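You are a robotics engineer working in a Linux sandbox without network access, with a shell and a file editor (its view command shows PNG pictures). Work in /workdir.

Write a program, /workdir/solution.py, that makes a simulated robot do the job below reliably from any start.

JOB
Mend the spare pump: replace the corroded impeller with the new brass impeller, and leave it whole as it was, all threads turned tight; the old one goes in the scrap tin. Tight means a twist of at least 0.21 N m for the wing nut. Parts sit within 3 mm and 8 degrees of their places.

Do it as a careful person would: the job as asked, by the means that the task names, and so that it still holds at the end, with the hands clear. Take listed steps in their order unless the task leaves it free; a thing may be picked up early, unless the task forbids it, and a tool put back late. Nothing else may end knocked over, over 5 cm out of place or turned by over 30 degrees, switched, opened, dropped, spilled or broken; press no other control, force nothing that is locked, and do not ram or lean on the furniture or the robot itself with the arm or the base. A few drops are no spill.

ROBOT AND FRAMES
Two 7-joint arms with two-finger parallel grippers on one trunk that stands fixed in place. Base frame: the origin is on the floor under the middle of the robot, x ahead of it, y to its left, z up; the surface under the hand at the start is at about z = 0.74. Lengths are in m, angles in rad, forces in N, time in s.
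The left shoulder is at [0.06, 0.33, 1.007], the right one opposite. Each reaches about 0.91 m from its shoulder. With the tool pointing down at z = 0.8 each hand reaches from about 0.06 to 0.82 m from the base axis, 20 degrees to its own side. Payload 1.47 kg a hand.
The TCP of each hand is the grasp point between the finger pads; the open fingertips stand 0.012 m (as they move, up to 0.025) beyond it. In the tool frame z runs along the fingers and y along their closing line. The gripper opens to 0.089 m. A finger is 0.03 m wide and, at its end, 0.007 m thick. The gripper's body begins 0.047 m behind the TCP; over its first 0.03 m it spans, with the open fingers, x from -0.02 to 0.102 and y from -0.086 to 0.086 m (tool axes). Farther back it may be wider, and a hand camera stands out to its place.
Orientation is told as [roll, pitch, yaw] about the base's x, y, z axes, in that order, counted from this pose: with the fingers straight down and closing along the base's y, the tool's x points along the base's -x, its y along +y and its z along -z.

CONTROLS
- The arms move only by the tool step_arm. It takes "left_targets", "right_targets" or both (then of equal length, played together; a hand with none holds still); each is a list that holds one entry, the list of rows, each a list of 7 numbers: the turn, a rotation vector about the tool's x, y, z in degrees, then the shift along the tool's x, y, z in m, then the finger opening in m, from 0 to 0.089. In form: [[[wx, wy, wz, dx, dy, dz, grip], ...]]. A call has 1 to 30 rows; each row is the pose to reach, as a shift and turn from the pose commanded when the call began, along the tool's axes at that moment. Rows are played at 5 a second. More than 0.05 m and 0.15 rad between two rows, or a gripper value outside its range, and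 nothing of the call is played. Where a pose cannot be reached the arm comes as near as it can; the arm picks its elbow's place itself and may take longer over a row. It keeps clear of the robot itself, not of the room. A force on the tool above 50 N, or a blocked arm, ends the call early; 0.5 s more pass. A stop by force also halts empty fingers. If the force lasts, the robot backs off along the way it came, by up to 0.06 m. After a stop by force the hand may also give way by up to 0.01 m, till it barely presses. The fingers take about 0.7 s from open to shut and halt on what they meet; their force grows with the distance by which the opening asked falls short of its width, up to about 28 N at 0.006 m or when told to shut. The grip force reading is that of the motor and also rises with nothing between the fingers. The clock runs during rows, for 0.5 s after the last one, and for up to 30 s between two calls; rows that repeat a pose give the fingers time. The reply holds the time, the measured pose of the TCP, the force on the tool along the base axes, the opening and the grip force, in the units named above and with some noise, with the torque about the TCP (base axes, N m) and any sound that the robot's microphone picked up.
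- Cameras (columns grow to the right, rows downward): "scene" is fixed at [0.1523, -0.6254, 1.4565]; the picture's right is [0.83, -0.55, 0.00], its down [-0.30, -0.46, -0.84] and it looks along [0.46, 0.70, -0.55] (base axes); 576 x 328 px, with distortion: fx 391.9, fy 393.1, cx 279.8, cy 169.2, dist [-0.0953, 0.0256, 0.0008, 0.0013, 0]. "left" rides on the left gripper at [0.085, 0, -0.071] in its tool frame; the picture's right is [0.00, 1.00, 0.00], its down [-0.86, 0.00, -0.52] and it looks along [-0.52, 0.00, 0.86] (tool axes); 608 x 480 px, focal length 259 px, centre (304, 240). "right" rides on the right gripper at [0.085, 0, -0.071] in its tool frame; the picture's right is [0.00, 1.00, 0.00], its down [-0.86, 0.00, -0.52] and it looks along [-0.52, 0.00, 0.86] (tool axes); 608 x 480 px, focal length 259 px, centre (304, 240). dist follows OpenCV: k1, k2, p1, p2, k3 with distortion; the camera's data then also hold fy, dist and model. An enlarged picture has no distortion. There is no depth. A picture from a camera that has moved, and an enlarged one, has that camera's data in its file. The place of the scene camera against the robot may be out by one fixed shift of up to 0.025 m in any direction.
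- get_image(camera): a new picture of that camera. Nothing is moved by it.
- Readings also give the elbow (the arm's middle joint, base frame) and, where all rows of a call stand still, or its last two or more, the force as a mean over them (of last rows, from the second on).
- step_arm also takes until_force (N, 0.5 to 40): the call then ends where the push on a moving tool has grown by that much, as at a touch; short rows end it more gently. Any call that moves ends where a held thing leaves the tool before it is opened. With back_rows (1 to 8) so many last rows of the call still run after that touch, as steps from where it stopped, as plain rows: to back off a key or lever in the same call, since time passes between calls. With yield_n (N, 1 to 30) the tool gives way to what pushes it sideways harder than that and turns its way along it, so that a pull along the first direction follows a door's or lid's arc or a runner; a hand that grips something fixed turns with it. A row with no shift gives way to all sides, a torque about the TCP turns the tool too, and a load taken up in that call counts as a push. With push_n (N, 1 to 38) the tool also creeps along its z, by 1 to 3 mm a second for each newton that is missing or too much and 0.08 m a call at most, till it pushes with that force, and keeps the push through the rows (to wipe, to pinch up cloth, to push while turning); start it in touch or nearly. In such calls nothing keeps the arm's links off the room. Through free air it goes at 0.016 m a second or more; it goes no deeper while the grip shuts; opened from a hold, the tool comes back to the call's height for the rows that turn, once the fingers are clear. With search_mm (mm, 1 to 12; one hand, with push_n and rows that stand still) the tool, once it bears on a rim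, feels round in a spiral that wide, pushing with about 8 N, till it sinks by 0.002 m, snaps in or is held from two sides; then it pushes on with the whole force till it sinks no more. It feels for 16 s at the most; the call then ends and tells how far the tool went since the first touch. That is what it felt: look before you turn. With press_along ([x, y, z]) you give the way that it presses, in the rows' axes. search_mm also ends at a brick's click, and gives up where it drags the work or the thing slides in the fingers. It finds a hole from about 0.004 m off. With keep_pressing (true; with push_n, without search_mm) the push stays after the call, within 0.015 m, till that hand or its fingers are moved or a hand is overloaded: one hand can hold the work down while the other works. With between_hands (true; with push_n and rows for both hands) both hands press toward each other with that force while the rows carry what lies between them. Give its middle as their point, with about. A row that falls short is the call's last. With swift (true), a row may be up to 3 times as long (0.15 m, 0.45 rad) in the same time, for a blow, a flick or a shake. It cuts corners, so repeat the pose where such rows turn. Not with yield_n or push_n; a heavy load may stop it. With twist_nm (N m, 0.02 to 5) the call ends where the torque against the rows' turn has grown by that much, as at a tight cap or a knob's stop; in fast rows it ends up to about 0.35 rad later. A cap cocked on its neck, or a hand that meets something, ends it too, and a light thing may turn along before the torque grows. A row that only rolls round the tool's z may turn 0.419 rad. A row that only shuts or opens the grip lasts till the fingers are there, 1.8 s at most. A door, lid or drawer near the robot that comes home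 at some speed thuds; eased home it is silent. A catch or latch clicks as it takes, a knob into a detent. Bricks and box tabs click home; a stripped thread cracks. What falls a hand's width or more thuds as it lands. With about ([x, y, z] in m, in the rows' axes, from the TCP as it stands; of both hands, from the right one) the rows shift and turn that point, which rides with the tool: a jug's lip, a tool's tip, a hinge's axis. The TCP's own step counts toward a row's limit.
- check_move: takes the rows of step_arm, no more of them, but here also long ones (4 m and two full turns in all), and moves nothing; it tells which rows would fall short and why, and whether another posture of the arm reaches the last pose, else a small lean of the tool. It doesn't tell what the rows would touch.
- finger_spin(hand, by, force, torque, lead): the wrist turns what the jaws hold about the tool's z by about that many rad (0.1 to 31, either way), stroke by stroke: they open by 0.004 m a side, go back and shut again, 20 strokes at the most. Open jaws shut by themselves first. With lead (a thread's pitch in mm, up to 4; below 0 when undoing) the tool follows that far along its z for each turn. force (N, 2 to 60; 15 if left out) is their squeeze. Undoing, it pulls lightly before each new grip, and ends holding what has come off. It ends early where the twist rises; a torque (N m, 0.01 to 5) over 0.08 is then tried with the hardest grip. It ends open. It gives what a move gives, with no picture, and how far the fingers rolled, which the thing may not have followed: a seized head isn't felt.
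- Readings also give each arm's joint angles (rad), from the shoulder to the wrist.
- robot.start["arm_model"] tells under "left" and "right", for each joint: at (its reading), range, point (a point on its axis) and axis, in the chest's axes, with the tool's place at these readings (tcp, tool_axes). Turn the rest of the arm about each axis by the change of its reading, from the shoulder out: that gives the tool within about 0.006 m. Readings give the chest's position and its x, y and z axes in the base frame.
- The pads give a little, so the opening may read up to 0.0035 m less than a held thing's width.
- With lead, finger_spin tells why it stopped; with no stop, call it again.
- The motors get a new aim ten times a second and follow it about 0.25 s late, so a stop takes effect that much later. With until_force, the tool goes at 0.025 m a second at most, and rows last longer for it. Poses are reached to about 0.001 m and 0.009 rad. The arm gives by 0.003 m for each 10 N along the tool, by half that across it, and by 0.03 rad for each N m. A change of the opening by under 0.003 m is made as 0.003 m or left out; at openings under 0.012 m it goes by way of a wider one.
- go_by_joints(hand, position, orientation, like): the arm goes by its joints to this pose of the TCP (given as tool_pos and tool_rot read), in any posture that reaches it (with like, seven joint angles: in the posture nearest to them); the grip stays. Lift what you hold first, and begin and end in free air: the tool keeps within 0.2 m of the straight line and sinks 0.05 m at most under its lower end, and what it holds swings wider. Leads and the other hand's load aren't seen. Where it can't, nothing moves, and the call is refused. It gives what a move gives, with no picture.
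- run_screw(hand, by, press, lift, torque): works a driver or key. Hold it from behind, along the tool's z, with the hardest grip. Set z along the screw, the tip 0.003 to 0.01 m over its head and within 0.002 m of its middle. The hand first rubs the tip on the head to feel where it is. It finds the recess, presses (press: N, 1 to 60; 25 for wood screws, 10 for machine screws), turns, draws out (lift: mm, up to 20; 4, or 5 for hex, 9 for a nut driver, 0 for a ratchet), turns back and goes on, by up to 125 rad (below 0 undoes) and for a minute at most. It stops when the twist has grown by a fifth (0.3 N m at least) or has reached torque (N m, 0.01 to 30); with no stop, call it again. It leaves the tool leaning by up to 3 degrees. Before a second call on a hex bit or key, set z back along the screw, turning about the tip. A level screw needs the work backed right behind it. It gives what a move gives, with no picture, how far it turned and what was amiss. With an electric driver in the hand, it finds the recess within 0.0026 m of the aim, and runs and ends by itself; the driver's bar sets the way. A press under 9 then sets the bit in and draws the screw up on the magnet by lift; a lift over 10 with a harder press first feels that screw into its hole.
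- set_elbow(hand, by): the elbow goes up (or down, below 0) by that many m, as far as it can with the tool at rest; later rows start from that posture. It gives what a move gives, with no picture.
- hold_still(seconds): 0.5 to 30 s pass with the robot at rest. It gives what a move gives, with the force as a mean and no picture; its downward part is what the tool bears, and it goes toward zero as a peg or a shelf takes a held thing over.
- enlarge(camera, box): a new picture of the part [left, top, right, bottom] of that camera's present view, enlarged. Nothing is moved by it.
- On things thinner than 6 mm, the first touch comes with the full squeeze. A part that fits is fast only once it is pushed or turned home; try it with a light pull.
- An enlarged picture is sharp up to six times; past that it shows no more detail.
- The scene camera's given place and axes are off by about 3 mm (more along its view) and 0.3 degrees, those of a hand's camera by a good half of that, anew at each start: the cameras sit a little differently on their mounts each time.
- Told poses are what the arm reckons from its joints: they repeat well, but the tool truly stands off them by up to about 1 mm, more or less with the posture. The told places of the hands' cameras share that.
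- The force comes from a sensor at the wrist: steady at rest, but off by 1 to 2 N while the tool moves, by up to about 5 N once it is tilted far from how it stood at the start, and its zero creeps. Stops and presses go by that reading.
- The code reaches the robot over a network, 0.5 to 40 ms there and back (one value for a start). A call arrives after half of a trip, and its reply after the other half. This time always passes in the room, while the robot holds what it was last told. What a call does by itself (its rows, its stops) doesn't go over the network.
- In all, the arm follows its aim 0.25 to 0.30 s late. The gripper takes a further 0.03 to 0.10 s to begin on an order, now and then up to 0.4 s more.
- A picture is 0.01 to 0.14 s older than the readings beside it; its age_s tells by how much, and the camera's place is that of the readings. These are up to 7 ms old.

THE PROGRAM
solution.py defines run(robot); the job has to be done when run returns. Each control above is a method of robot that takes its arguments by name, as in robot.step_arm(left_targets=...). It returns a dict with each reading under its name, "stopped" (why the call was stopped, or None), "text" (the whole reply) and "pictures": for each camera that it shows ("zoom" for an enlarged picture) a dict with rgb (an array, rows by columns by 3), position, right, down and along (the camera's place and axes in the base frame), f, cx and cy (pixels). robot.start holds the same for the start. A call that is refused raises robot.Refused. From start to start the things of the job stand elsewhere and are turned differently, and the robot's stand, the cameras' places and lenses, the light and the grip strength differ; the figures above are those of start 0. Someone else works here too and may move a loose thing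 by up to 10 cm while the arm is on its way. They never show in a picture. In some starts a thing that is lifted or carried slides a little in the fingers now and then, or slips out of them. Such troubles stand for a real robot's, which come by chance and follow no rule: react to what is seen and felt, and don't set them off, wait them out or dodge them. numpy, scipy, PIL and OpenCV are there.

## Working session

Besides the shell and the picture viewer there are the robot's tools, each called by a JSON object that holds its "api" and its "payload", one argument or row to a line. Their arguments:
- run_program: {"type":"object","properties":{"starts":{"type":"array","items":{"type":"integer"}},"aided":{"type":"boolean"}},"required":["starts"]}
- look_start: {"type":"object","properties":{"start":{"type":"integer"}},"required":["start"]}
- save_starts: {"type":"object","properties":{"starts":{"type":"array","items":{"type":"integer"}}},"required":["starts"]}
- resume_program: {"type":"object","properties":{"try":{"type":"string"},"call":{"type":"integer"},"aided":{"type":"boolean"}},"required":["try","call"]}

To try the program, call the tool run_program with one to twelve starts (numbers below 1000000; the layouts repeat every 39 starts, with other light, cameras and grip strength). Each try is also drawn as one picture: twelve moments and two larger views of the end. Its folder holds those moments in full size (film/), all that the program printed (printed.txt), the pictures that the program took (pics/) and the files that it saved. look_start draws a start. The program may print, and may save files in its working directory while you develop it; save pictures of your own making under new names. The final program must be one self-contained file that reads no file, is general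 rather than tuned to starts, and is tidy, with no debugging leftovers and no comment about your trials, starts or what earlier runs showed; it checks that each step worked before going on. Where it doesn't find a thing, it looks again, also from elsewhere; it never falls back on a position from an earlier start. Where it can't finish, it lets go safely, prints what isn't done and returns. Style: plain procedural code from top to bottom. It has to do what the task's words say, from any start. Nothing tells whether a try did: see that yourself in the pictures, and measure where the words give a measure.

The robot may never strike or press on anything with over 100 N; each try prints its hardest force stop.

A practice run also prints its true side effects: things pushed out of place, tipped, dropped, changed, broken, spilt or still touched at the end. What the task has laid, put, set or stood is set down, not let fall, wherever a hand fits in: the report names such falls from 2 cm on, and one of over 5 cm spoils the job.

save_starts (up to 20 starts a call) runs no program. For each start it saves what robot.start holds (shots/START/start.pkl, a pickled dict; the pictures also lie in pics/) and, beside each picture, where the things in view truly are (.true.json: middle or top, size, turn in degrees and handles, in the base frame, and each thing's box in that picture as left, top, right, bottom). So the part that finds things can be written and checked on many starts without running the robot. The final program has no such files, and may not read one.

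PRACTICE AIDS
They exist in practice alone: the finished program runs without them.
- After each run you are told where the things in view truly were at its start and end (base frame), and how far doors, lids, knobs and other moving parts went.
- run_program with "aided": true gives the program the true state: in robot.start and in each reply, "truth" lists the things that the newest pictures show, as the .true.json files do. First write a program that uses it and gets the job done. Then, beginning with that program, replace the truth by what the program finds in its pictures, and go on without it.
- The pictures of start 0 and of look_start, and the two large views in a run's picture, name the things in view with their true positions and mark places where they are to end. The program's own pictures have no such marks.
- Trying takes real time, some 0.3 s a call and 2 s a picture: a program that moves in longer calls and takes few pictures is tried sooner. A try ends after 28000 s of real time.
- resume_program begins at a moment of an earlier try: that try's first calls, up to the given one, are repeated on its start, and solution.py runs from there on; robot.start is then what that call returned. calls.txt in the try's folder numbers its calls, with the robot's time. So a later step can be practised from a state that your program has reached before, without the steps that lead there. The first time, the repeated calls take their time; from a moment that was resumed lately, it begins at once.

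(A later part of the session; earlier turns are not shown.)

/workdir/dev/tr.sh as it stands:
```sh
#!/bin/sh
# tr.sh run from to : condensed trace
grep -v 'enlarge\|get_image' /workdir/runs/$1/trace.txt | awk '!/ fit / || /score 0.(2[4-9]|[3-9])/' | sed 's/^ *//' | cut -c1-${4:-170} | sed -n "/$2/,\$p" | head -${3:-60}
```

```bash
cd /workdir; for s in 16 17 21 22 24 19; do echo "== $s"; grep -v 'enlarge\|get_image' runs/025_start$s/trace.txt | sed 's/^ *//' | cut -c1-170 | grep -v '^#' | head -32; done
```

```text
== 16
> survey
> unfold right [0.3599 -0.3800 1.0600 -0.0000 -0.0000 3.1416] (-0.2000,-0.6000,0.0000,2.2000,0.0000,1.5000)
> unfold left [0.5600 0.1200 1.1600 -0.0000 0.0000 0.0000] (0.4000,0.4000,0.0000,0.9000,0.0000,1.9000)
fit COVER [0.6802 0.0986 0.8660 -1.0439] score 0.33 TRUE [0.668, 0.1, 0.886] foot 0.866 yaw -90 tilt 0
fit COVER_ASLANT [0.6799 0.0983 0.8660 0.0000] score 0.56 TRUE [0.668, 0.1, 0.886] foot 0.866 yaw -90 tilt 0
fit COVER [0.8367 0.2401 0.8660 0.1723] score 0.09 TRUE [0.668, 0.1, 0.886] foot 0.866 yaw -90 tilt 0
fit COVER_ASLANT [0.8546 0.2531 0.8660 0.0000] score 0.13 TRUE [0.668, 0.1, 0.886] foot 0.866 yaw -90 tilt 0
fit COVER [0.8363 0.3545 0.8660 0.5169] score 0.09 TRUE [0.668, 0.1, 0.886] foot 0.866 yaw -90 tilt 0
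fit COVER_ASLANT [0.8444 0.3452 0.8660 0.0000] score 0.11 TRUE [0.668, 0.1, 0.886] foot 0.866 yaw -90 tilt 0
fit BRASS [0.4980 0.0818 0.7400 0.2034] score 0.38 TRUE [0.498, 0.083, 0.754] foot 0.740 yaw -137 tilt 0
fit TIN [0.6889 -0.2547 0.7400 0.3574] score 0.45 
fit COVER [0.6814 0.0985 0.8652 -1.0429] score 0.45 TRUE [0.668, 0.1, 0.886] foot 0.866 yaw -90 tilt 0
fit COVER [0.6803 0.1026 0.8663 1.0429] score 0.43 TRUE [0.668, 0.1, 0.886] foot 0.866 yaw -90 tilt 0
> probe left [0.6780 0.0930 0.8657] 0.1660
< probe 0.1653
fit PUMP [0.6844 0.0988 0.7393 0.0000] score 0.26 
fit PUMP [0.6825 0.1041 0.7393 2.0944] score 0.03 
fit PUMP [0.6825 0.0913 0.7393 4.1888] score 0.02 
> choose_berth cover [0.5108 0.2405]
> take_off first wing nut
> choose_berth first wing nut [0.5108 0.2405]
> unscrew first wing nut
> find left first wing nut
fit NUT [0.7503 0.1009 0.8733 0.0703] score 0.11 TRUE [0.711, 0.154, 0.884] foot 0.874 yaw -90 tilt 0
> search first wing nut
fit NUT [0.6628 0.0270 0.7393 -1.1641] score 0.15 TRUE [0.711, 0.046, 0.884] foot 0.874 yaw -90 tilt 0
fit NUT_ON_SIDE [0.6706 0.0306 0.7393 0.6172] score 0.12 TRUE [0.711, 0.046, 0.884] foot 0.874 yaw -90 tilt 0
fit NUT_ON_WINGS [0.6593 0.0340 0.7393 1.9844] score 0.16 TRUE [0.711, 0.046, 0.884] foot 0.874 yaw -90 tilt 0
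fit NUT [0.6618 0.1895 0.7393 -1.1953] score 0.16 TRUE [0.711, 0.154, 0.884] foot 0.874 yaw -90 tilt 0
fit NUT_ON_SIDE [0.6715 0.1844 0.7393 -0.3828] score 0.18 TRUE [0.711, 0.154, 0.884] foot 0.874 yaw -90 tilt 0
fit NUT_ON_WINGS [0.6594 0.1783 0.7393 -1.9609] score 0.17 TRUE [0.711, 0.154, 0.884] foot 0.874 yaw -90 tilt 0
fit NUT [0.6156 0.0263 0.7393 -0.7812] score 0.12 TRUE [0.618, 0.1, 0.884] foot 0.874 yaw -90 tilt 0
== 17
> survey
> unfold right [0.3601 -0.3798 1.0600 -0.0000 -0.0000 3.1416] (-0.2000,-0.6000,0.0000,2.2000,0.0000,1.5000)
> unfold left [0.5600 0.1200 1.1600 -0.0000 0.0000 0.0000] (0.4000,0.4000,0.0000,0.9000,0.0000,1.9000)
fit COVER [0.6286 0.1505 0.8660 1.0465] score 0.36 TRUE [0.618, 0.15, 0.886] foot 0.866 yaw -90 tilt 0
fit COVER_ASLANT [0.6283 0.1503 0.8660 0.0000] score 0.54 TRUE [0.618, 0.15, 0.886] foot 0.866 yaw -90 tilt 0
fit COVER [0.8334 0.2742 0.8660 -1.0110] score 0.09 TRUE [0.618, 0.15, 0.886] foot 0.866 yaw -90 tilt 0
fit COVER_ASLANT [0.8255 0.3174 0.8660 0.0000] score 0.11 TRUE [0.618, 0.15, 0.886] foot 0.866 yaw -90 tilt 0
fit COVER [0.8130 0.4439 0.8660 0.1216] score 0.10 TRUE [0.618, 0.15, 0.886] foot 0.866 yaw -90 tilt 0
fit COVER_ASLANT [0.8384 0.4189 0.8660 0.0000] score 0.09 TRUE [0.618, 0.15, 0.886] foot 0.866 yaw -90 tilt 0
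fit BRASS [0.6297 0.0032 0.7400 -0.1875] score 0.46 TRUE [0.632, 0.003, 0.754] foot 0.740 yaw 140 tilt 0
fit TIN [0.6025 -0.2137 0.7400 0.5449] score 0.49 TRUE [0.606, -0.215, 0.757] foot 0.740 yaw -59 tilt 0
fit COVER [0.6287 0.1467 0.8685 -1.0378] score 0.45 TRUE [0.618, 0.15, 0.886] foot 0.866 yaw -90 tilt 0
fit COVER [0.6309 0.1540 0.8680 1.0327] score 0.43 TRUE [0.618, 0.15, 0.886] foot 0.866 yaw -90 tilt 0
> probe left [0.6274 0.1428 0.8683] 0.1660
< probe 0.1654
fit PUMP [0.6321 0.1508 0.7394 -0.0025] score 0.28 
fit PUMP [0.6296 0.1586 0.7394 2.0919] score 0.05 
fit PUMP [0.6255 0.1453 0.7394 4.1863] score 0.06 
> choose_berth cover [0.4598 0.2904]
> take_off first wing nut
> choose_berth first wing nut [0.4598 0.2904]
> unscrew first wing nut
> find left first wing nut
fit NUT [0.6992 0.1520 0.8734 0.0287] score 0.14 TRUE [0.661, 0.204, 0.884] foot 0.874 yaw -90 tilt 0
> search first wing nut
fit NUT [0.4684 0.1358 0.7394 -0.9322] score 0.13 TRUE [0.568, 0.15, 0.884] foot 0.874 yaw -90 tilt 0
fit NUT_ON_SIDE [0.4682 0.1346 0.7394 0.0365] score 0.14 TRUE [0.568, 0.15, 0.884] foot 0.874 yaw -90 tilt 0
fit NUT_ON_WINGS [0.4754 0.1368 0.7394 0.1068] score 0.13 TRUE [0.568, 0.15, 0.884] foot 0.874 yaw -90 tilt 0
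fit NUT [0.6112 0.0491 0.7394 1.2719] score 0.14 TRUE [0.661, 0.096, 0.884] foot 0.874 yaw -90 tilt 0
fit NUT_ON_SIDE [0.6212 0.0582 0.7394 0.8100] score 0.14 TRUE [0.661, 0.096, 0.884] foot 0.874 yaw -90 tilt 0
fit NUT_ON_WINGS [0.6103 0.0634 0.7394 -3.1295] score 0.15 TRUE [0.661, 0.096, 0.884] foot 0.874 yaw -90 tilt 0
fit NUT [0.5651 0.2224 0.7394 1.0912] score 0.16 TRUE [0.568, 0.15, 0.884] foot 0.874 yaw -90 tilt 0
== 21
> survey
> unfold right [0.3599 -0.3799 1.0600 -0.0000 -0.0000 3.1416] (-0.2000,-0.6000,0.0000,2.2000,0.0000,1.5000)
> unfold left [0.5600 0.1200 1.1600 -0.0000 0.0000 0.0000] (0.4000,0.4000,0.0000,0.9000,0.0000,1.9000)
fit COVER [0.6301 0.1991 0.8660 -1.0389] score 0.36 TRUE [0.618, 0.2, 0.886] foot 0.866 yaw -90 tilt 0
fit COVER_ASLANT [0.6299 0.1994 0.8660 0.0000] score 0.55 TRUE [0.618, 0.2, 0.886] foot 0.866 yaw -90 tilt 0
fit COVER [0.7849 0.1993 0.8660 -0.3953] score 0.07 TRUE [0.618, 0.2, 0.886] foot 0.866 yaw -90 tilt 0
fit COVER_ASLANT [0.7439 0.2104 0.8660 0.0000] score 0.16 TRUE [0.618, 0.2, 0.886] foot 0.866 yaw -90 tilt 0
fit COVER [0.9116 0.5743 0.8660 0.8260] score 0.08 TRUE [0.618, 0.2, 0.886] foot 0.866 yaw -90 tilt 0
fit COVER_ASLANT [0.9203 0.5748 0.8660 0.0000] score 0.18 TRUE [0.618, 0.2, 0.886] foot 0.866 yaw -90 tilt 0
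fit COVER [0.7772 0.3665 0.8660 -0.0709] score 0.05 TRUE [0.618, 0.2, 0.886] foot 0.866 yaw -90 tilt 0
fit COVER_ASLANT [0.7730 0.3503 0.8660 0.0000] score 0.13 TRUE [0.618, 0.2, 0.886] foot 0.866 yaw -90 tilt 0
fit BRASS [0.4899 0.0659 0.7400 0.2365] score 0.48 TRUE [0.489, 0.065, 0.754] foot 0.740 yaw -17 tilt 0
fit TIN [0.6881 -0.1150 0.7400 -0.4235] score 0.55 
fit COVER [0.6314 0.2003 0.8640 -1.0465] score 0.44 TRUE [0.618, 0.2, 0.886] foot 0.866 yaw -90 tilt 0
fit COVER [0.6299 0.2005 0.8638 1.0403] score 0.45 TRUE [0.618, 0.2, 0.886] foot 0.866 yaw -90 tilt 0
> probe left [0.6288 0.1926 0.8639] 0.1660
< probe 0.1656
fit PUMP [0.6338 0.1998 0.7396 -0.0031] score 0.28 
fit PUMP [0.6411 0.2030 0.7396 2.0913] score 0.03 
fit PUMP [0.6314 0.2107 0.7396 4.1857] score 0.04 
> choose_berth cover [0.4606 0.3404]
> take_off first wing nut
> choose_berth first wing nut [0.4606 0.3404]
> unscrew first wing nut
> find left first wing nut
fit NUT [0.7011 0.1996 0.8736 0.2157] score 0.12 TRUE [0.661, 0.146, 0.884] foot 0.874 yaw -90 tilt 0
> search first wing nut
fit NUT [0.6067 0.0944 0.7396 -1.0812] score 0.16 TRUE [0.661, 0.146, 0.884] foot 0.874 yaw -90 tilt 0
fit NUT_ON_SIDE [0.6173 0.1012 0.7396 -2.1046] score 0.13 TRUE [0.661, 0.146, 0.884] foot 0.874 yaw -90 tilt 0
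fit NUT_ON_WINGS [0.6112 0.1095 0.7396 3.1063] score 0.15 TRUE [0.661, 0.146, 0.884] foot 0.874 yaw -90 tilt 0
fit NUT [0.4642 0.1802 0.7396 -1.3790] score 0.10 TRUE [0.568, 0.2, 0.884] foot 0.874 yaw -90 tilt 0
fit NUT_ON_SIDE [0.4685 0.1814 0.7396 0.0673] score 0.14 TRUE [0.568, 0.2, 0.884] foot 0.874 yaw -90 tilt 0
== 22
> survey
> unfold right [0.3599 -0.3800 1.0600 -0.0000 -0.0000 3.1416] (-0.2000,-0.6000,0.0000,2.2000,0.0000,1.5000)
> unfold left [0.5600 0.1200 1.1600 -0.0000 0.0000 0.0000] (0.4000,0.4000,0.0000,0.9000,0.0000,1.9000)
fit COVER [0.6820 0.1508 0.8660 -1.0378] score 0.34 TRUE [0.668, 0.15, 0.886] foot 0.866 yaw -90 tilt 0
fit COVER_ASLANT [0.6818 0.1499 0.8660 0.0000] score 0.57 TRUE [0.668, 0.15, 0.886] foot 0.866 yaw -90 tilt 0
fit COVER [0.8727 0.2650 0.8660 -0.7601] score 0.10 TRUE [0.668, 0.15, 0.886] foot 0.866 yaw -90 tilt 0
fit COVER_ASLANT [0.8635 0.3142 0.8660 0.0000] score 0.11 TRUE [0.668, 0.15, 0.886] foot 0.866 yaw -90 tilt 0
fit COVER [0.8643 0.4449 0.8660 0.1824] score 0.08 TRUE [0.668, 0.15, 0.886] foot 0.866 yaw -90 tilt 0
fit COVER_ASLANT [0.8812 0.4134 0.8660 0.0000] score 0.10 TRUE [0.668, 0.15, 0.886] foot 0.866 yaw -90 tilt 0
fit BRASS [0.5277 -0.0006 0.7400 0.1599] score 0.47 TRUE [0.528, -0.001, 0.754] foot 0.740 yaw -79 tilt 0
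fit TIN [0.6215 -0.2208 0.7400 0.5162] score 0.47 
fit COVER [0.6806 0.1495 0.8688 -1.0389] score 0.44 TRUE [0.668, 0.15, 0.886] foot 0.866 yaw -90 tilt 0
fit COVER [0.6801 0.1516 0.8685 1.0389] score 0.45 TRUE [0.668, 0.15, 0.886] foot 0.866 yaw -90 tilt 0
> probe left [0.6781 0.1429 0.8687] 0.1660
< probe 0.1649
fit PUMP [0.6854 0.1505 0.7389 0.0000] score 0.29 
fit PUMP [0.6697 0.1457 0.7389 2.0944] score 0.03 
fit PUMP [0.6783 0.1477 0.7389 4.1888] score 0.03 
> choose_berth cover [0.5104 0.2905]
> take_off first wing nut
> choose_berth first wing nut [0.5104 0.2905]
> unscrew first wing nut
> find left first wing nut
fit NUT [0.7489 0.1519 0.8729 0.0312] score 0.13 TRUE [0.711, 0.204, 0.884] foot 0.874 yaw -90 tilt 0
> search first wing nut
fit NUT [0.6563 0.0608 0.7389 -1.5244] score 0.17 TRUE [0.711, 0.096, 0.884] foot 0.874 yaw -90 tilt 0
fit NUT_ON_SIDE [0.6706 0.0658 0.7389 0.4688] score 0.14 TRUE [0.711, 0.096, 0.884] foot 0.874 yaw -90 tilt 0
fit NUT_ON_WINGS [0.6455 0.0729 0.7389 -0.9219] score 0.10 TRUE [0.711, 0.096, 0.884] foot 0.874 yaw -90 tilt 0
fit NUT [0.6621 0.2253 0.7389 -1.1797] score 0.16 TRUE [0.711, 0.204, 0.884] foot 0.874 yaw -90 tilt 0
fit NUT_ON_SIDE [0.6717 0.2227 0.7389 -0.1484] score 0.17 TRUE [0.711, 0.204, 0.884] foot 0.874 yaw -90 tilt 0
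fit NUT_ON_WINGS [0.6707 0.2227 0.7389 -0.1719] score 0.13 TRUE [0.711, 0.204, 0.884] foot 0.874 yaw -90 tilt 0
fit NUT [0.6306 0.2306 0.7389 0.0312] score 0.14 TRUE [0.618, 0.15, 0.884] foot 0.874 yaw -90 tilt 0
== 24
> survey
> unfold right [0.3600 -0.3800 1.0600 -0.0000 -0.0000 3.1416] (-0.2000,-0.6000,0.0000,2.2000,0.0000,1.5000)
> unfold left [0.5600 0.1200 1.1600 -0.0000 0.0000 0.0000] (0.4000,0.4000,0.0000,0.9000,0.0000,1.9000)
fit COVER [0.6313 0.1505 0.8660 -1.0454] score 0.35 TRUE [0.618, 0.15, 0.886] foot 0.866 yaw -90 tilt 0
fit COVER_ASLANT [0.6312 0.1499 0.8660 0.0000] score 0.57 TRUE [0.618, 0.15, 0.886] foot 0.866 yaw -90 tilt 0
fit COVER [0.8176 0.2733 0.8660 -0.7399] score 0.09 TRUE [0.618, 0.15, 0.886] foot 0.866 yaw -90 tilt 0
fit COVER_ASLANT [0.7753 0.2877 0.8660 0.0000] score 0.11 TRUE [0.618, 0.15, 0.886] foot 0.866 yaw -90 tilt 0
fit COVER [0.8063 0.4492 0.8660 0.1191] score 0.11 TRUE [0.618, 0.15, 0.886] foot 0.866 yaw -90 tilt 0
fit COVER_ASLANT [0.8258 0.4170 0.8660 0.0000] score 0.10 TRUE [0.618, 0.15, 0.886] foot 0.866 yaw -90 tilt 0
fit BRASS [0.4481 -0.0941 0.7400 -0.3082] score 0.48 TRUE [0.447, -0.095, 0.754] foot 0.740 yaw 12 tilt 0
fit TIN [0.5915 -0.1040 0.7400 0.4765] score 0.43 
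fit COVER [0.6300 0.1531 0.8635 1.0389] score 0.45 TRUE [0.618, 0.15, 0.886] foot 0.866 yaw -90 tilt 0
fit COVER [0.6289 0.1476 0.8649 -1.0465] score 0.43 TRUE [0.618, 0.15, 0.886] foot 0.866 yaw -90 tilt 0
> probe left [0.6270 0.1427 0.8642] 0.1660
< probe 0.1653
fit PUMP [0.6353 0.1490 0.7393 -0.0038] score 0.28 
fit PUMP [0.6319 0.1580 0.7393 2.0906] score 0.05 
fit PUMP [0.6317 0.1447 0.7393 4.1850] score 0.05 
> choose_berth cover [0.4595 0.2903]
> take_off first wing nut
> choose_berth first wing nut [0.4595 0.2903]
> unscrew first wing nut
> find left first wing nut
fit NUT [0.6986 0.1498 0.8733 0.2384] score 0.11 TRUE [0.661, 0.096, 0.884] foot 0.874 yaw -90 tilt 0
> search first wing nut
fit NUT [0.6109 0.0411 0.7393 -1.5673] score 0.14 TRUE [0.661, 0.096, 0.884] foot 0.874 yaw -90 tilt 0
fit NUT_ON_SIDE [0.6218 0.0469 0.7393 -2.0429] score 0.14 TRUE [0.661, 0.096, 0.884] foot 0.874 yaw -90 tilt 0
fit NUT_ON_WINGS [0.6126 0.0479 0.7393 1.9962] score 0.15 TRUE [0.661, 0.096, 0.884] foot 0.874 yaw -90 tilt 0
fit NUT [0.4868 0.1115 0.7393 0.5978] score 0.11 TRUE [0.568, 0.15, 0.884] foot 0.874 yaw -90 tilt 0
fit NUT_ON_SIDE [0.4851 0.1180 0.7393 -1.4491] score 0.14 TRUE [0.568, 0.15, 0.884] foot 0.874 yaw -90 tilt 0
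fit NUT_ON_WINGS [0.4818 0.1299 0.7393 0.6837] score 0.13 TRUE [0.568, 0.15, 0.884] foot 0.874 yaw -90 tilt 0
fit NUT [0.6925 0.0754 0.7393 0.7774] score 0.14 TRUE [0.661, 0.096, 0.884] foot 0.874 yaw -90 tilt 0
== 19
> survey
> unfold right [0.3600 -0.3800 1.0600 -0.0000 -0.0000 3.1416] (-0.2000,-0.6000,0.0000,2.2000,0.0000,1.5000)
> unfold left [0.5600 0.1200 1.1600 -0.0000 0.0000 0.0000] (0.4000,0.4000,0.0000,0.9000,0.0000,1.9000)
fit COVER [0.6320 0.1504 0.8660 -1.0353] score 0.35 TRUE [0.618, 0.15, 0.886] foot 0.866 yaw -90 tilt 0
fit COVER_ASLANT [0.6313 0.1504 0.8660 0.0000] score 0.54 TRUE [0.618, 0.15, 0.886] foot 0.866 yaw -90 tilt 0
fit COVER [0.7580 0.2413 0.8660 -0.3218] score 0.10 TRUE [0.618, 0.15, 0.886] foot 0.866 yaw -90 tilt 0
fit COVER_ASLANT [0.7170 0.2486 0.8660 0.0000] score 0.15 TRUE [0.618, 0.15, 0.886] foot 0.866 yaw -90 tilt 0
fit COVER [0.7246 0.4173 0.8660 0.2306] score 0.09 TRUE [0.618, 0.15, 0.886] foot 0.866 yaw -90 tilt 0
fit COVER_ASLANT [0.7505 0.3917 0.8660 0.0000] score 0.11 TRUE [0.618, 0.15, 0.886] foot 0.866 yaw -90 tilt 0
fit BRASS [0.4695 0.1580 0.7400 -0.1379] score 0.47 TRUE [0.468, 0.158, 0.754] foot 0.740 yaw -38 tilt 0
fit TIN [0.7474 -0.0293 0.7400 -0.1941] score 0.50 
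fit COVER [0.6295 0.1485 0.8680 1.0429] score 0.44 TRUE [0.618, 0.15, 0.886] foot 0.866 yaw -90 tilt 0
fit COVER [0.6312 0.1500 0.8674 1.0429] score 0.44 TRUE [0.618, 0.15, 0.886] foot 0.866 yaw -90 tilt 0
> probe left [0.6279 0.1416 0.8677] 0.1660
< probe 0.1651
fit PUMP [0.6249 0.1547 0.7391 1.0429] score 0.04 
fit PUMP [0.6350 0.1509 0.7391 3.1373] score 0.29 
fit PUMP [0.6331 0.1569 0.7391 5.2317] score 0.04 
> choose_berth cover [0.4603 0.2892]
> take_off first wing nut
> choose_berth first wing nut [0.4603 0.2892]
> unscrew first wing nut
> find left first wing nut
fit NUT [0.5684 0.1489 0.8731 1.5738] score 0.47 TRUE [0.568, 0.15, 0.884] foot 0.874 yaw -90 tilt 0
< find [0.5684 0.1489 0.8731 1.5738]
> grasp left first wing nut [0.5683 0.1495 0.8861 -0.0000 -0.0000 1.5738]
fit NUT [0.5682 0.1505 0.8731 1.5894] score 0.34 TRUE [0.568, 0.15, 0.884] foot 0.874 yaw -90 tilt 0
> lift left first wing nut (0.0000,0.0000) 8.0000
< lift True
> fetch first wing nut
> park left
> set_down left [0.3900 0.1980 0.7391]
```

```bash
cd /workdir && for s in 6 12 13 31 37 3 19; do echo "== $s"; grep -A1 'fit COVER ' runs/025_start$s/trace.txt | grep -B1 ASLANT | grep -v '^--' | sed 's/^ *//' | awk '/score 0.[3-9]/' | cut -c1-120; done; echo; for s in 6 12 13 31 37 3 19; do grep -A2 'fit NUT \|fit CAP ' runs/025_start$s/trace.txt | sed 's/^ *//' | awk '{for(i=1;i<=NF;i++) if($i=="score") printf "%s %s  ", $2, $(i+1); if ($2 ~ /WINGS/) print ""}' | grep 'NUT 0.[3-9].*WINGS' | sed 's/.*\(NUT 0\...  NUT_ON_SIDE.*\)/\1/' | head -4; done
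```

```text
== 6
fit COVER [0.6810 0.0976 0.8660 1.0327] score 0.31 TRUE [0.668, 0.1, 0.886] foot 0.866 yaw -90 tilt 0
fit COVER_ASLANT [0.6808 0.0973 0.8660 0.0000] score 0.52 TRUE [0.668, 0.1, 0.886] foot 0.866 yaw -90 tilt 0
fit COVER [0.5100 0.2396 0.7391 3.1246] score 0.48 TRUE [0.498, 0.24, 0.76] foot 0.740 yaw -91 tilt 0
fit COVER_ASLANT [0.5095 0.2397 0.7391 3.1322] score 0.52 TRUE [0.498, 0.24, 0.76] foot 0.740 yaw -91 tilt 0
== 12
fit COVER [0.6334 0.2469 0.8660 -1.0378] score 0.37 TRUE [0.618, 0.25, 0.886] foot 0.866 yaw -90 tilt 0
fit COVER_ASLANT [0.6331 0.2466 0.8660 0.0000] score 0.55 TRUE [0.618, 0.25, 0.886] foot 0.866 yaw -90 tilt 0
fit COVER [0.4594 0.3887 0.7397 3.1358] score 0.49 TRUE [0.447, 0.39, 0.76] foot 0.740 yaw -90 tilt 0
fit COVER_ASLANT [0.4598 0.3890 0.7397 3.1459] score 0.56 TRUE [0.447, 0.39, 0.76] foot 0.740 yaw -90 tilt 0
== 13
fit COVER [0.6294 0.2498 0.8660 1.0414] score 0.36 TRUE [0.618, 0.25, 0.886] foot 0.866 yaw -90 tilt 0
fit COVER_ASLANT [0.6293 0.2496 0.8660 0.0000] score 0.58 TRUE [0.618, 0.25, 0.886] foot 0.866 yaw -90 tilt 0
fit COVER [0.4576 0.3898 0.7387 3.1537] score 0.50 TRUE [0.447, 0.391, 0.76] foot 0.740 yaw -90 tilt 0
fit COVER_ASLANT [0.4578 0.3902 0.7387 3.1461] score 0.56 TRUE [0.447, 0.391, 0.76] foot 0.740 yaw -90 tilt 0
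== 31
fit COVER [0.6810 0.1006 0.8660 -1.0363] score 0.32 TRUE [0.668, 0.1, 0.886] foot 0.866 yaw -90 tilt 0
fit COVER_ASLANT [0.6806 0.1003 0.8660 0.0000] score 0.54 TRUE [0.668, 0.1, 0.886] foot 0.866 yaw -90 tilt 0
fit COVER [0.5091 0.2408 0.7401 3.1484] score 0.49 TRUE [0.499, 0.24, 0.76] foot 0.740 yaw -90 tilt 0
fit COVER_ASLANT [0.5093 0.2407 0.7401 3.1434] score 0.55 TRUE [0.499, 0.24, 0.76] foot 0.740 yaw -90 tilt 0
== 37
fit COVER [0.6285 0.2459 0.8660 1.0403] score 0.31 TRUE [0.618, 0.25, 0.886] foot 0.866 yaw -90 tilt 0
fit COVER_ASLANT [0.6284 0.2458 0.8660 0.0000] score 0.54 TRUE [0.618, 0.25, 0.886] foot 0.866 yaw -90 tilt 0
fit COVER [0.4598 0.3902 0.7389 3.1441] score 0.49 TRUE [0.449, 0.391, 0.76] foot 0.740 yaw -90 tilt 0
fit COVER_ASLANT [0.4602 0.3905 0.7389 3.1416] score 0.52 TRUE [0.449, 0.391, 0.76] foot 0.740 yaw -90 tilt 0
== 3
fit COVER [0.6314 0.1485 0.8660 -1.0251] score 0.34 TRUE [0.618, 0.15, 0.886] foot 0.866 yaw -90 tilt 0
fit COVER_ASLANT [0.6316 0.1485 0.8660 0.0000] score 0.55 TRUE [0.618, 0.15, 0.886] foot 0.866 yaw -90 tilt 0
fit COVER [0.4591 0.2906 0.7404 3.1289] score 0.48 TRUE [0.446, 0.289, 0.76] foot 0.740 yaw -91 tilt 0
fit COVER_ASLANT [0.4592 0.2905 0.7404 3.1340] score 0.53 TRUE [0.446, 0.289, 0.76] foot 0.740 yaw -91 tilt 0
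== 19
fit COVER [0.6320 0.1504 0.8660 -1.0353] score 0.35 TRUE [0.618, 0.15, 0.886] foot 0.866 yaw -90 tilt 0
fit COVER_ASLANT [0.6313 0.1504 0.8660 0.0000] score 0.54 TRUE [0.618, 0.15, 0.886] foot 0.866 yaw -90 tilt 0
fit COVER [0.4598 0.3020 0.7391 3.1398] score 0.49 TRUE [0.448, 0.302, 0.76] foot 0.740 yaw -90 tilt 0
fit COVER_ASLANT [0.4597 0.3022 0.7391 3.1449] score 0.57 TRUE [0.448, 0.302, 0.76] foot 0.740 yaw -90 tilt 0

NUT 0.40  NUT_ON_SIDE 0.08  NUT_ON_WINGS 0.14  
NUT 0.42  NUT_ON_SIDE 0.12  NUT_ON_WINGS 0.10  
NUT 0.37  NUT_ON_SIDE 0.16  NUT_ON_WINGS 0.10  
NUT 0.38  NUT_ON_SIDE 0.11  NUT_ON_WINGS 0.10  
NUT 0.42  NUT_ON_SIDE 0.13  NUT_ON_WINGS 0.14  
NUT 0.42  NUT_ON_SIDE 0.10  NUT_ON_WINGS 0.09  
NUT 0.15  NUT_ON_SIDE 0.12  NUT_ON_WINGS 0.12  
NUT 0.47  NUT_ON_SIDE 0.18  NUT_ON_WINGS 0.19  
NUT 0.57  NUT_ON_SIDE 0.16  NUT_ON_WINGS 0.14  
NUT 0.38  NUT_ON_SIDE 0.15  NUT_ON_WINGS 0.13  
NUT 0.43  NUT_ON_SIDE 0.11  NUT_ON_WINGS 0.11  
NUT 0.44  NUT_ON_SIDE 0.10  NUT_ON_WINGS 0.10  
NUT 0.42  NUT_ON_SIDE 0.11  NUT_ON_WINGS 0.12  
NUT 0.45  NUT_ON_SIDE 0.08  NUT_ON_WINGS 0.13  
NUT 0.42  NUT_ON_SIDE 0.12  NUT_ON_WINGS 0.13  
NUT 0.40  NUT_ON_SIDE 0.10  NUT_ON_WINGS 0.13  
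NUT 0.38  NUT_ON_SIDE 0.11  NUT_ON_WINGS 0.09  
NUT 0.42  NUT_ON_SIDE 0.14  NUT_ON_WINGS 0.14  
NUT 0.43  NUT_ON_SIDE 0.09  NUT_ON_WINGS 0.12  
NUT 0.40  NUT_ON_SIDE 0.13  NUT_ON_WINGS 0.11  
NUT 0.40  NUT_ON_SIDE 0.10  NUT_ON_WINGS 0.11  
NUT 0.44  NUT_ON_SIDE 0.11  NUT_ON_WINGS 0.11  
NUT 0.40  NUT_ON_SIDE 0.10  NUT_ON_WINGS 0.08  
```

```bash
cd /workdir && sh dev/tr.sh 025_start31 '> fit_impeller' 75 190
```

```text
> fit_impeller brass impeller
> choose_berth brass impeller [0.4500 0.0000]
#228 t456 r n6  p 0.3585 -0.3795 1.0596 l 0.004 -0.003 y 3.140 F 0.2 0.4 -0.3 Mz -0.01 w 0.0000 q -0.4 0.1 -0.26 
#229 t459 l n9  p 0.4538 -0.0003 1.0383 l 0.006 0.005 y 3.140 F 0.2 0.3 -0.7 Mz 0.00 w 0.0000 q 2.7 -1.7 1.03 
#230 t460 l n2  p 0.4426 0.0091 1.0980 l 0.003 0.002 y 3.140 F 0.3 0.7 -0.8 Mz 0.00 w 0.0000 q 2.7 -1.6 0.99 
> unfold left [0.4439 0.0093 1.1001 -0.0000 -0.0000 3.1416] (0.0000,0.3000,0.0000,1.4000,0.0000,1.7000)
#231 go_by_joints {'hand': 'left', 'position': [0.44386789657224573, 0.009296955458276412, 1.1250999999999998], 'like': [0.0, 0.3, 0.0, 1.4, 0.0, 1.7, 0.995], 'orientation': [0.0, 0.0, 3.141
#232 t464 l n2  p 0.4550 0.0000 1.0401 l 0.002 -0.002 y 3.140 F 0.1 0.5 -0.4 Mz 0.01 w 0.0000 q 0.4 0.4 0.73 
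> fetch brass impeller
> find left brass impeller
#234 t466 l n5  p 0.6529 -0.0583 0.9510 l -0.024 -0.097 y 2.882 F 0.1 0.3 -0.7 Mz -0.01 w 0.0000 q 0.5 0.3 0.41 
fit BRASS [0.7104 -0.0742 0.7401 -0.1654] score 0.38 TRUE [0.711, -0.075, 0.754] foot 0.740 yaw -98 tilt 0
< find [0.7104 -0.0742 0.7401 -0.1654]
> carrier brass impeller [0.7104 -0.0742 0.7401 -0.1654]
< carrier (right,(0.0000,0.0000))
> find right brass impeller
#236 t470 l n12  p 0.3606 0.3790 1.0601 l 0.000 -0.000 y 3.140 F 0.4 0.2 -0.4 Mz 0.00 w 0.0000 q -0.1 -0.1 -0.13 
#237 t474 r n9  p 0.6361 -0.0745 0.9511 l 0.004 -0.002 y 3.138 F 0.3 -0.1 -0.2 Mz 0.00 w 0.0000 q 0.1 0.5 0.58 
fit BRASS [0.7104 -0.0754 0.7401 -0.1489] score 0.40 TRUE [0.711, -0.075, 0.754] foot 0.740 yaw -98 tilt 0
< find [0.7104 -0.0754 0.7401 -0.1489]
> take right brass impeller (0.0000,0.0000)
> grasp right brass impeller [0.7104 -0.0754 0.7521 -0.0000 -0.0000 2.9927]
#239 t475 r n2  p 0.7088 -0.0754 0.9512 l 0.018 -0.048 y 2.991 F 0.1 -0.2 -0.2 Mz 0.00 w 0.0360 q 0.2 0.4 0.63 
#240 t477 r n6  p 0.7095 -0.0756 0.7778 l -0.002 -0.002 y 2.991 F 0.3 0.1 -0.4 Mz 0.00 w 0.0360 q 0.2 0.4 0.69 
fit BRASS [0.7117 -0.0756 0.7401 -0.1483] score 0.37 TRUE [0.711, -0.075, 0.754] foot 0.740 yaw -98 tilt 0
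#242 t480 r n9 {'until_force': 4.0} p 0.7099 -0.0759 0.7518 l -0.002 -0.002 y 2.991 F -0.1 -0.1 -0.3 Mz 0.00 w 0.0360 q 0.2 0.4 0.69 
#243 t481 r n1  p 0.7098 -0.0759 0.7516 l -0.002 0.000 y 2.991 F 0.1 -0.3 -0.2 Mz 0.00 w 0.0195 q 0.2 0.4 0.69 
> lift right brass impeller (0.0000,0.0000) 25.0000
#244 t483 r n6 {'until_force': 25.0} p 0.7093 -0.0753 0.7670 l -0.002 0.000 y 2.991 F 0.5 0.4 -1.8 Mz -0.02 w 0.0195 q 0.2 0.4 0.69 
< lift True
> fetch brass impeller
> park right
> set_down right [0.4500 0.0000 0.7401]
#245 t485 r n6  p 0.7089 -0.0758 0.9503 l 0.025 -0.051 y 2.991 F 0.2 0.0 -2.0 Mz -0.01 w 0.0195 q 0.2 0.4 0.63 
#246 t487 r n8  p 0.4489 -0.0004 0.9501 l 0.004 -0.003 y 2.990 F 0.2 0.1 -1.9 Mz 0.00 w 0.0195 q 0.1 0.6 0.93 
#247 t489 r n6  p 0.4488 -0.0006 0.7817 l 0.004 -0.003 y 2.990 F 0.3 0.4 -2.2 Mz 0.00 w 0.0195 q 0.2 0.6 1.09 
HELD brass impeller [0.4488 -0.0006 0.7817 0.0037 -0.0026 2.9900] turn -3.142 TRUE [0.45, -0.001, 0.784] foot 0.770 yaw -99 tilt 0
#249 t493 r n25 {'until_force': 4.0} p 0.4489 0.0002 0.7516 l 0.004 -0.003 y 2.990 F 0.2 -0.1 -2.3 Mz 0.00 w 0.0195 q 0.2 0.5 1.12 STOP 17: touch
#250 t494 r n1  p 0.4490 0.0003 0.7518 l 0.004 -0.003 y 2.990 F 0.1 -0.1 -0.4 Mz 0.00 w 0.0365 q 0.2 0.5 1.12 
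#251 t494 r n1  p 0.4491 0.0002 0.7827 l 0.004 -0.003 y 2.990 F 0.2 0.0 -0.2 Mz -0.01 w 0.0365 q 0.2 0.6 1.09 
> find left brass impeller
#252 t496 r n4  p 0.4489 -0.0003 0.9500 l 0.005 -0.003 y 2.990 F 0.5 0.1 -0.7 Mz -0.03 w 0.0365 q 0.1 0.6 0.93 
#253 t499 r n9  p 0.3589 -0.3793 1.0601 l 0.001 -0.005 y 3.142 F 0.2 0.2 -0.5 Mz -0.01 w 0.0365 q -0.2 0.0 -0.17 
#254 t502 l n9  p 0.3774 0.0011 0.9498 l 0.002 -0.000 y 3.141 F 0.3 0.2 -0.4 Mz 0.00 w 0.0000 q 0.1 0.6 0.78 
fit BRASS [0.4502 0.0000 0.7401 -0.1268] score 0.44 TRUE [0.451, 0.0, 0.754] foot 0.740 yaw -99 tilt 0
< find [0.4502 0.0000 0.7401 -0.1268]
> carrier brass impeller [0.4502 0.0000 0.7401 -0.1268]
< carrier (left,(0.0000,0.0000))
> take left brass impeller (0.0000,0.0000)
> grasp left brass impeller [0.4502 0.0000 0.7521 -0.0000 -0.0000 3.0148]
#256 t504 l n2  p 0.4493 0.0002 0.9499 l 0.000 0.002 y 3.014 F 0.4 0.2 -0.7 Mz 0.01 w 0.0360 q 0.1 0.6 0.65 
#257 t506 l n6  p 0.4498 0.0000 0.7784 l 0.000 0.002 y 3.014 F 0.3 0.4 -0.5 Mz 0.01 w 0.0360 q 0.2 0.5 0.79 
fit BRASS [0.4508 0.0004 0.7401 -0.1538] score 0.38 TRUE [0.451, 0.0, 0.754] foot 0.740 yaw -99 tilt 0
#259 t509 l n9 {'until_force': 4.0} p 0.4498 -0.0000 0.7520 l 0.002 0.002 y 3.013 F 0.4 0.1 -0.5 Mz 0.00 w 0.0360 q 0.2 0.5 0.81 
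#260 t510 l n1  p 0.4499 0.0001 0.7520 l 0.002 0.002 y 3.013 F 0.0 0.7 0.2 Mz 0.01 w 0.0195 q 0.2 0.5 0.81 
> lift left brass impeller (0.0000,0.0000) 25.0000
#261 t512 l n6 {'until_force': 25.0} p 0.4502 -0.0003 0.7669 l 0.002 0.002 y 3.013 F 0.4 0.3 -2.4 Mz 0.00 w 0.0195 q 0.2 0.5 0.81 
< lift True
> fetch brass impeller
> check_hold brass impeller
#262 t514 l n6  p 0.4494 -0.0001 0.9503 l 0.002 0.003 y 3.013 F 0.4 0.4 -2.6 Mz 0.00 w 0.0195 q 0.1 0.6 0.65 
#263 t516 l n8  p 0.6796 0.1001 0.9500 l 0.000 -0.000 y 2.096 F 0.3 0.4 -2.5 Mz 0.00 w 0.0195 q 0.1 0.5 -0.53 
fit BRASS [0.6787 0.1001 0.9366 -1.0621] score 0.40 TRUE [0.68, 0.099, 0.952] foot 0.938 yaw -151 tilt 0
> insert [0.6794 0.1001 0.7401 3.1459] (2.1153,2.2153,2.0153) 0.1120 0.1520 10.0000
#265 t518 l n4  p 0.6794 0.1003 0.9117 l 0.000 -0.000 y 2.110 F 0.4 0.4 -2.5 Mz 0.00 w 0.0195 q 0.1 0.5 -0.50 
HELD brass impeller [0.6794 0.1003 0.9117 0.0000 -0.0000 2.1100] turn -3.158 TRUE [0.68, 0.099, 0.914] foot 0.900 yaw -150 tilt 0
#267 t520 l n26 {'until_force': 4.0} p 0.6798 0.1007 0.8933 l 0.003 0.002 y 2.110 F 0.0 1.8 -1.7 Mz 0.00 w 0.0195 q 0.0 0.6 -0.48 STOP 12: touch
#268 t528 l n2 {'push_n': 10.0, 'search_mm': 5} p 0.6789 0.1015 0.8699 l -0.010 -0.020 y 2.099 F 1.8 1.2 -2.0 Mz 0.00 w 0.0195 q 0.0 0.6 -0.48 STOP 2: it sank and bears again, or is held fro
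#269 t531 l n15 {'until_force': 15.0} p 0.6787 0.1014 0.9274 l -0.010 -0.020 y 2.099 F 0.5 0.3 -2.5 Mz 0.00 w 0.0195 q 0.0 0.6 -0.51 
#270 t532 l n1  p 0.6787 0.1018 0.9502 l -0.011 -0.018 y 2.101 F 0.3 0.4 -2.0 Mz 0.01 w 0.0195 q 0.0 0.6 -0.52 
#271 t533 l n1  p 0.6793 0.0998 0.9511 l 0.002 0.001 y 2.213 F 0.4 0.2 -2.0 Mz 0.01 w 0.0195 q 0.1 0.5 -0.41 
#272 t534 l n4  p 0.6791 0.1001 0.9123 l 0.003 0.002 y 2.213 F 0.5 0.2 -2.3 Mz 0.01 w 0.0195 q 0.1 0.5 -0.40 
HELD brass impeller [0.6791 0.1001 0.9123 0.0032 0.0024 2.2130] turn -3.158 TRUE [0.68, 0.099, 0.908] foot 0.893 yaw -143 tilt 1
#274 t538 l n26 {'until_force': 4.0} p 0.6796 0.1011 0.8838 l 0.003 0.002 y 2.213 F 0.4 1.4 -2.5 Mz 0.00 w 0.0195 q 0.0 0.5 -0.39 STOP 15: touch
#275 t541 l n2 {'push_n': 10.0, 'search_mm': 5} p 0.6793 0.1013 0.8697 l -0.010 -0.010 y 2.211 F -0.2 1.5 0.4 Mz -0.04 w 0.0195 q 0.0 0.5 -0.39 STOP 2: it sank and bears again, or is held fr
```

```bash
cd /workdir && sh dev/tr.sh 025_start31 '#275 ' 42 260; sed -n '/^268\b/,+3p' runs/025_start31/calls.txt | cut -c1-400 | head; grep -n '^ *26[78]\b\|^ *275\b' runs/025_start31/calls.txt | cut -c1-500
```

```text
#275 t541 l n2 {'push_n': 10.0, 'search_mm': 5} p 0.6793 0.1013 0.8697 l -0.010 -0.010 y 2.211 F -0.2 1.5 0.4 Mz -0.04 w 0.0195 q 0.0 0.5 -0.39 STOP 2: it sank and bears again, or is held from two sides; 
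#276 t544 l n15 {'until_force': 15.0} p 0.6794 0.1012 0.9271 l -0.009 -0.011 y 2.211 F 0.4 0.4 -2.4 Mz -0.01 w 0.0195 q 0.1 0.5 -0.41 
#277 t545 l n1  p 0.6790 0.1015 0.9502 l -0.010 -0.010 y 2.211 F 0.3 0.4 -2.2 Mz 0.00 w 0.0195 q 0.1 0.5 -0.42 
#278 t546 l n2  p 0.6793 0.0993 0.9500 l 0.001 -0.002 y 2.018 F 0.3 0.5 -2.3 Mz 0.00 w 0.0195 q 0.1 0.5 -0.61 
#279 t548 l n4  p 0.6789 0.0997 0.9121 l 0.001 -0.002 y 2.018 F 0.1 0.5 -2.3 Mz 0.00 w 0.0195 q 0.1 0.5 -0.59 
HELD brass impeller [0.6789 0.0997 0.9121 0.0009 -0.0018 2.0180] turn -3.158 TRUE [0.68, 0.098, 0.908] foot 0.894 yaw -154 tilt 1
#281 t552 l n26 {'until_force': 4.0} p 0.6795 0.1013 0.8817 l 0.003 -0.001 y 2.018 F 0.4 1.6 -2.6 Mz 0.01 w 0.0195 q 0.0 0.5 -0.59 STOP 16: touch
#282 t559 l n2 {'push_n': 10.0, 'search_mm': 5} p 0.6793 0.1012 0.8698 l -0.018 -0.021 y 2.011 F 0.3 0.9 -0.8 Mz -0.01 w 0.0195 q 0.0 0.5 -0.59 STOP 2: it sank and bears again, or is held from two sides; 
#283 t562 l n15 {'until_force': 15.0} p 0.6799 0.1011 0.9267 l -0.018 -0.021 y 2.013 F 0.2 0.4 -2.4 Mz 0.00 w 0.0195 q 0.0 0.5 -0.61 
< insert False
> park left
> set_down left [0.4500 0.0000 0.7401]
#284 t563 l n1  p 0.6795 0.1016 0.9481 l -0.018 -0.016 y 2.011 F 0.2 0.3 -2.9 Mz 0.00 w 0.0195 q 0.1 0.5 -0.62 
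#285 t565 l n8  p 0.4501 0.0006 0.9499 l -0.004 0.001 y 2.014 F 0.5 0.5 -2.4 Mz 0.00 w 0.0195 q 0.1 0.7 -0.35 
#286 t567 l n6  p 0.4503 -0.0003 0.7820 l 0.002 0.001 y 2.012 F 0.1 0.2 -2.1 Mz 0.00 w 0.0195 q 0.1 0.6 -0.17 
HELD brass impeller [0.4503 -0.0003 0.7820 0.0018 0.0009 2.0120] turn -3.158 TRUE [0.45, -0.002, 0.778] foot 0.763 yaw -155 tilt 2
#288 t570 l n25 {'until_force': 4.0} p 0.4506 -0.0003 0.7587 l 0.002 0.001 y 2.014 F 0.3 0.3 -2.1 Mz 0.00 w 0.0195 q 0.1 0.6 -0.14 STOP 14: touch
#289 t571 l n1  p 0.4506 -0.0003 0.7588 l 0.002 0.001 y 2.014 F 0.3 0.3 -0.3 Mz 0.00 w 0.0365 q 0.1 0.6 -0.14 
#290 t572 l n1  p 0.4497 0.0007 0.7894 l 0.002 0.001 y 2.014 F 0.4 0.6 -0.5 Mz 0.00 w 0.0365 q 0.1 0.6 -0.18 
! fit_impeller Trouble the brass impeller does not go on the shaft
> fit_impeller brass impeller
> choose_berth brass impeller [0.4500 0.0000]
#291 t574 l n7  p 0.4526 -0.0043 1.0399 l 0.000 -0.001 y 2.014 F 0.3 0.3 -0.4 Mz 0.01 w 0.0000 q 0.1 0.7 -0.34 
> fetch brass impeller
> find left brass impeller
#293 t576 l n3  p 0.4195 0.0668 0.9495 l 0.000 -0.000 y 2.016 F 0.3 0.1 -0.3 Mz 0.00 w 0.0000 q -0.0 0.6 -0.55 
fit BRASS [0.4498 -0.0004 0.7401 -1.1249] score 0.42 TRUE [0.451, -0.002, 0.754] foot 0.740 yaw -155 tilt 0
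< find [0.4498 -0.0004 0.7401 -1.1249]
> carrier brass impeller [0.4498 -0.0004 0.7401 -1.1249]
< carrier (left,(0.0000,0.0000))
> take left brass impeller (0.0000,0.0000)
> grasp left brass impeller [0.4498 -0.0004 0.7521 -0.0000 -0.0000 2.0167]
#295 t577 l n2  p 0.4504 -0.0005 0.9499 l 0.003 0.001 y 2.014 F 0.2 0.2 -0.4 Mz 0.00 w 0.0360 q 0.0 0.7 -0.33 
#296 t578 l n6  p 0.4493 -0.0002 0.7774 l 0.002 -0.000 y 2.014 F 0.3 0.3 -0.4 Mz 0.00 w 0.0360 q 0.1 0.6 -0.15 
fit BRASS [0.4509 -0.0013 0.7401 -1.1415] score 0.41 TRUE [0.451, -0.002, 0.754] foot 0.740 yaw -155 tilt 0
#298 t581 l n9 {'until_force': 4.0} p 0.4499 0.0002 0.7512 l 0.002 -0.000 y 2.014 F 0.1 0.3 -0.2 Mz 0.00 w 0.0360 q 0.1 0.6 -0.13 
#299 t582 l n1  p 0.4500 0.0002 0.7512 l 0.002 0.001 y 2.014 F 0.2 0.4 0.0 Mz -0.02 w 0.0195 q 0.1 0.6 -0.13 
> lift left brass impeller (0.0000,0.0000) 25.0000
#300 t584 l n6 {'until_force': 25.0} p 0.4497 -0.0004 0.7669 l 0.002 -0.000 y 2.014 F 0.5 0.4 -2.4 Mz -0.01 w 0.0195 q 0.1 0.6 -0.14 
< lift True
> fetch brass impeller
> check_hold brass impeller
268 527.5 s step_arm
269 531.1 s step_arm
270 532.0 s step_arm
271 532.8 s step_arm
267:267 520.5 s step_arm
268:268 527.5 s step_arm
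275:275 540.9 s step_arm
```

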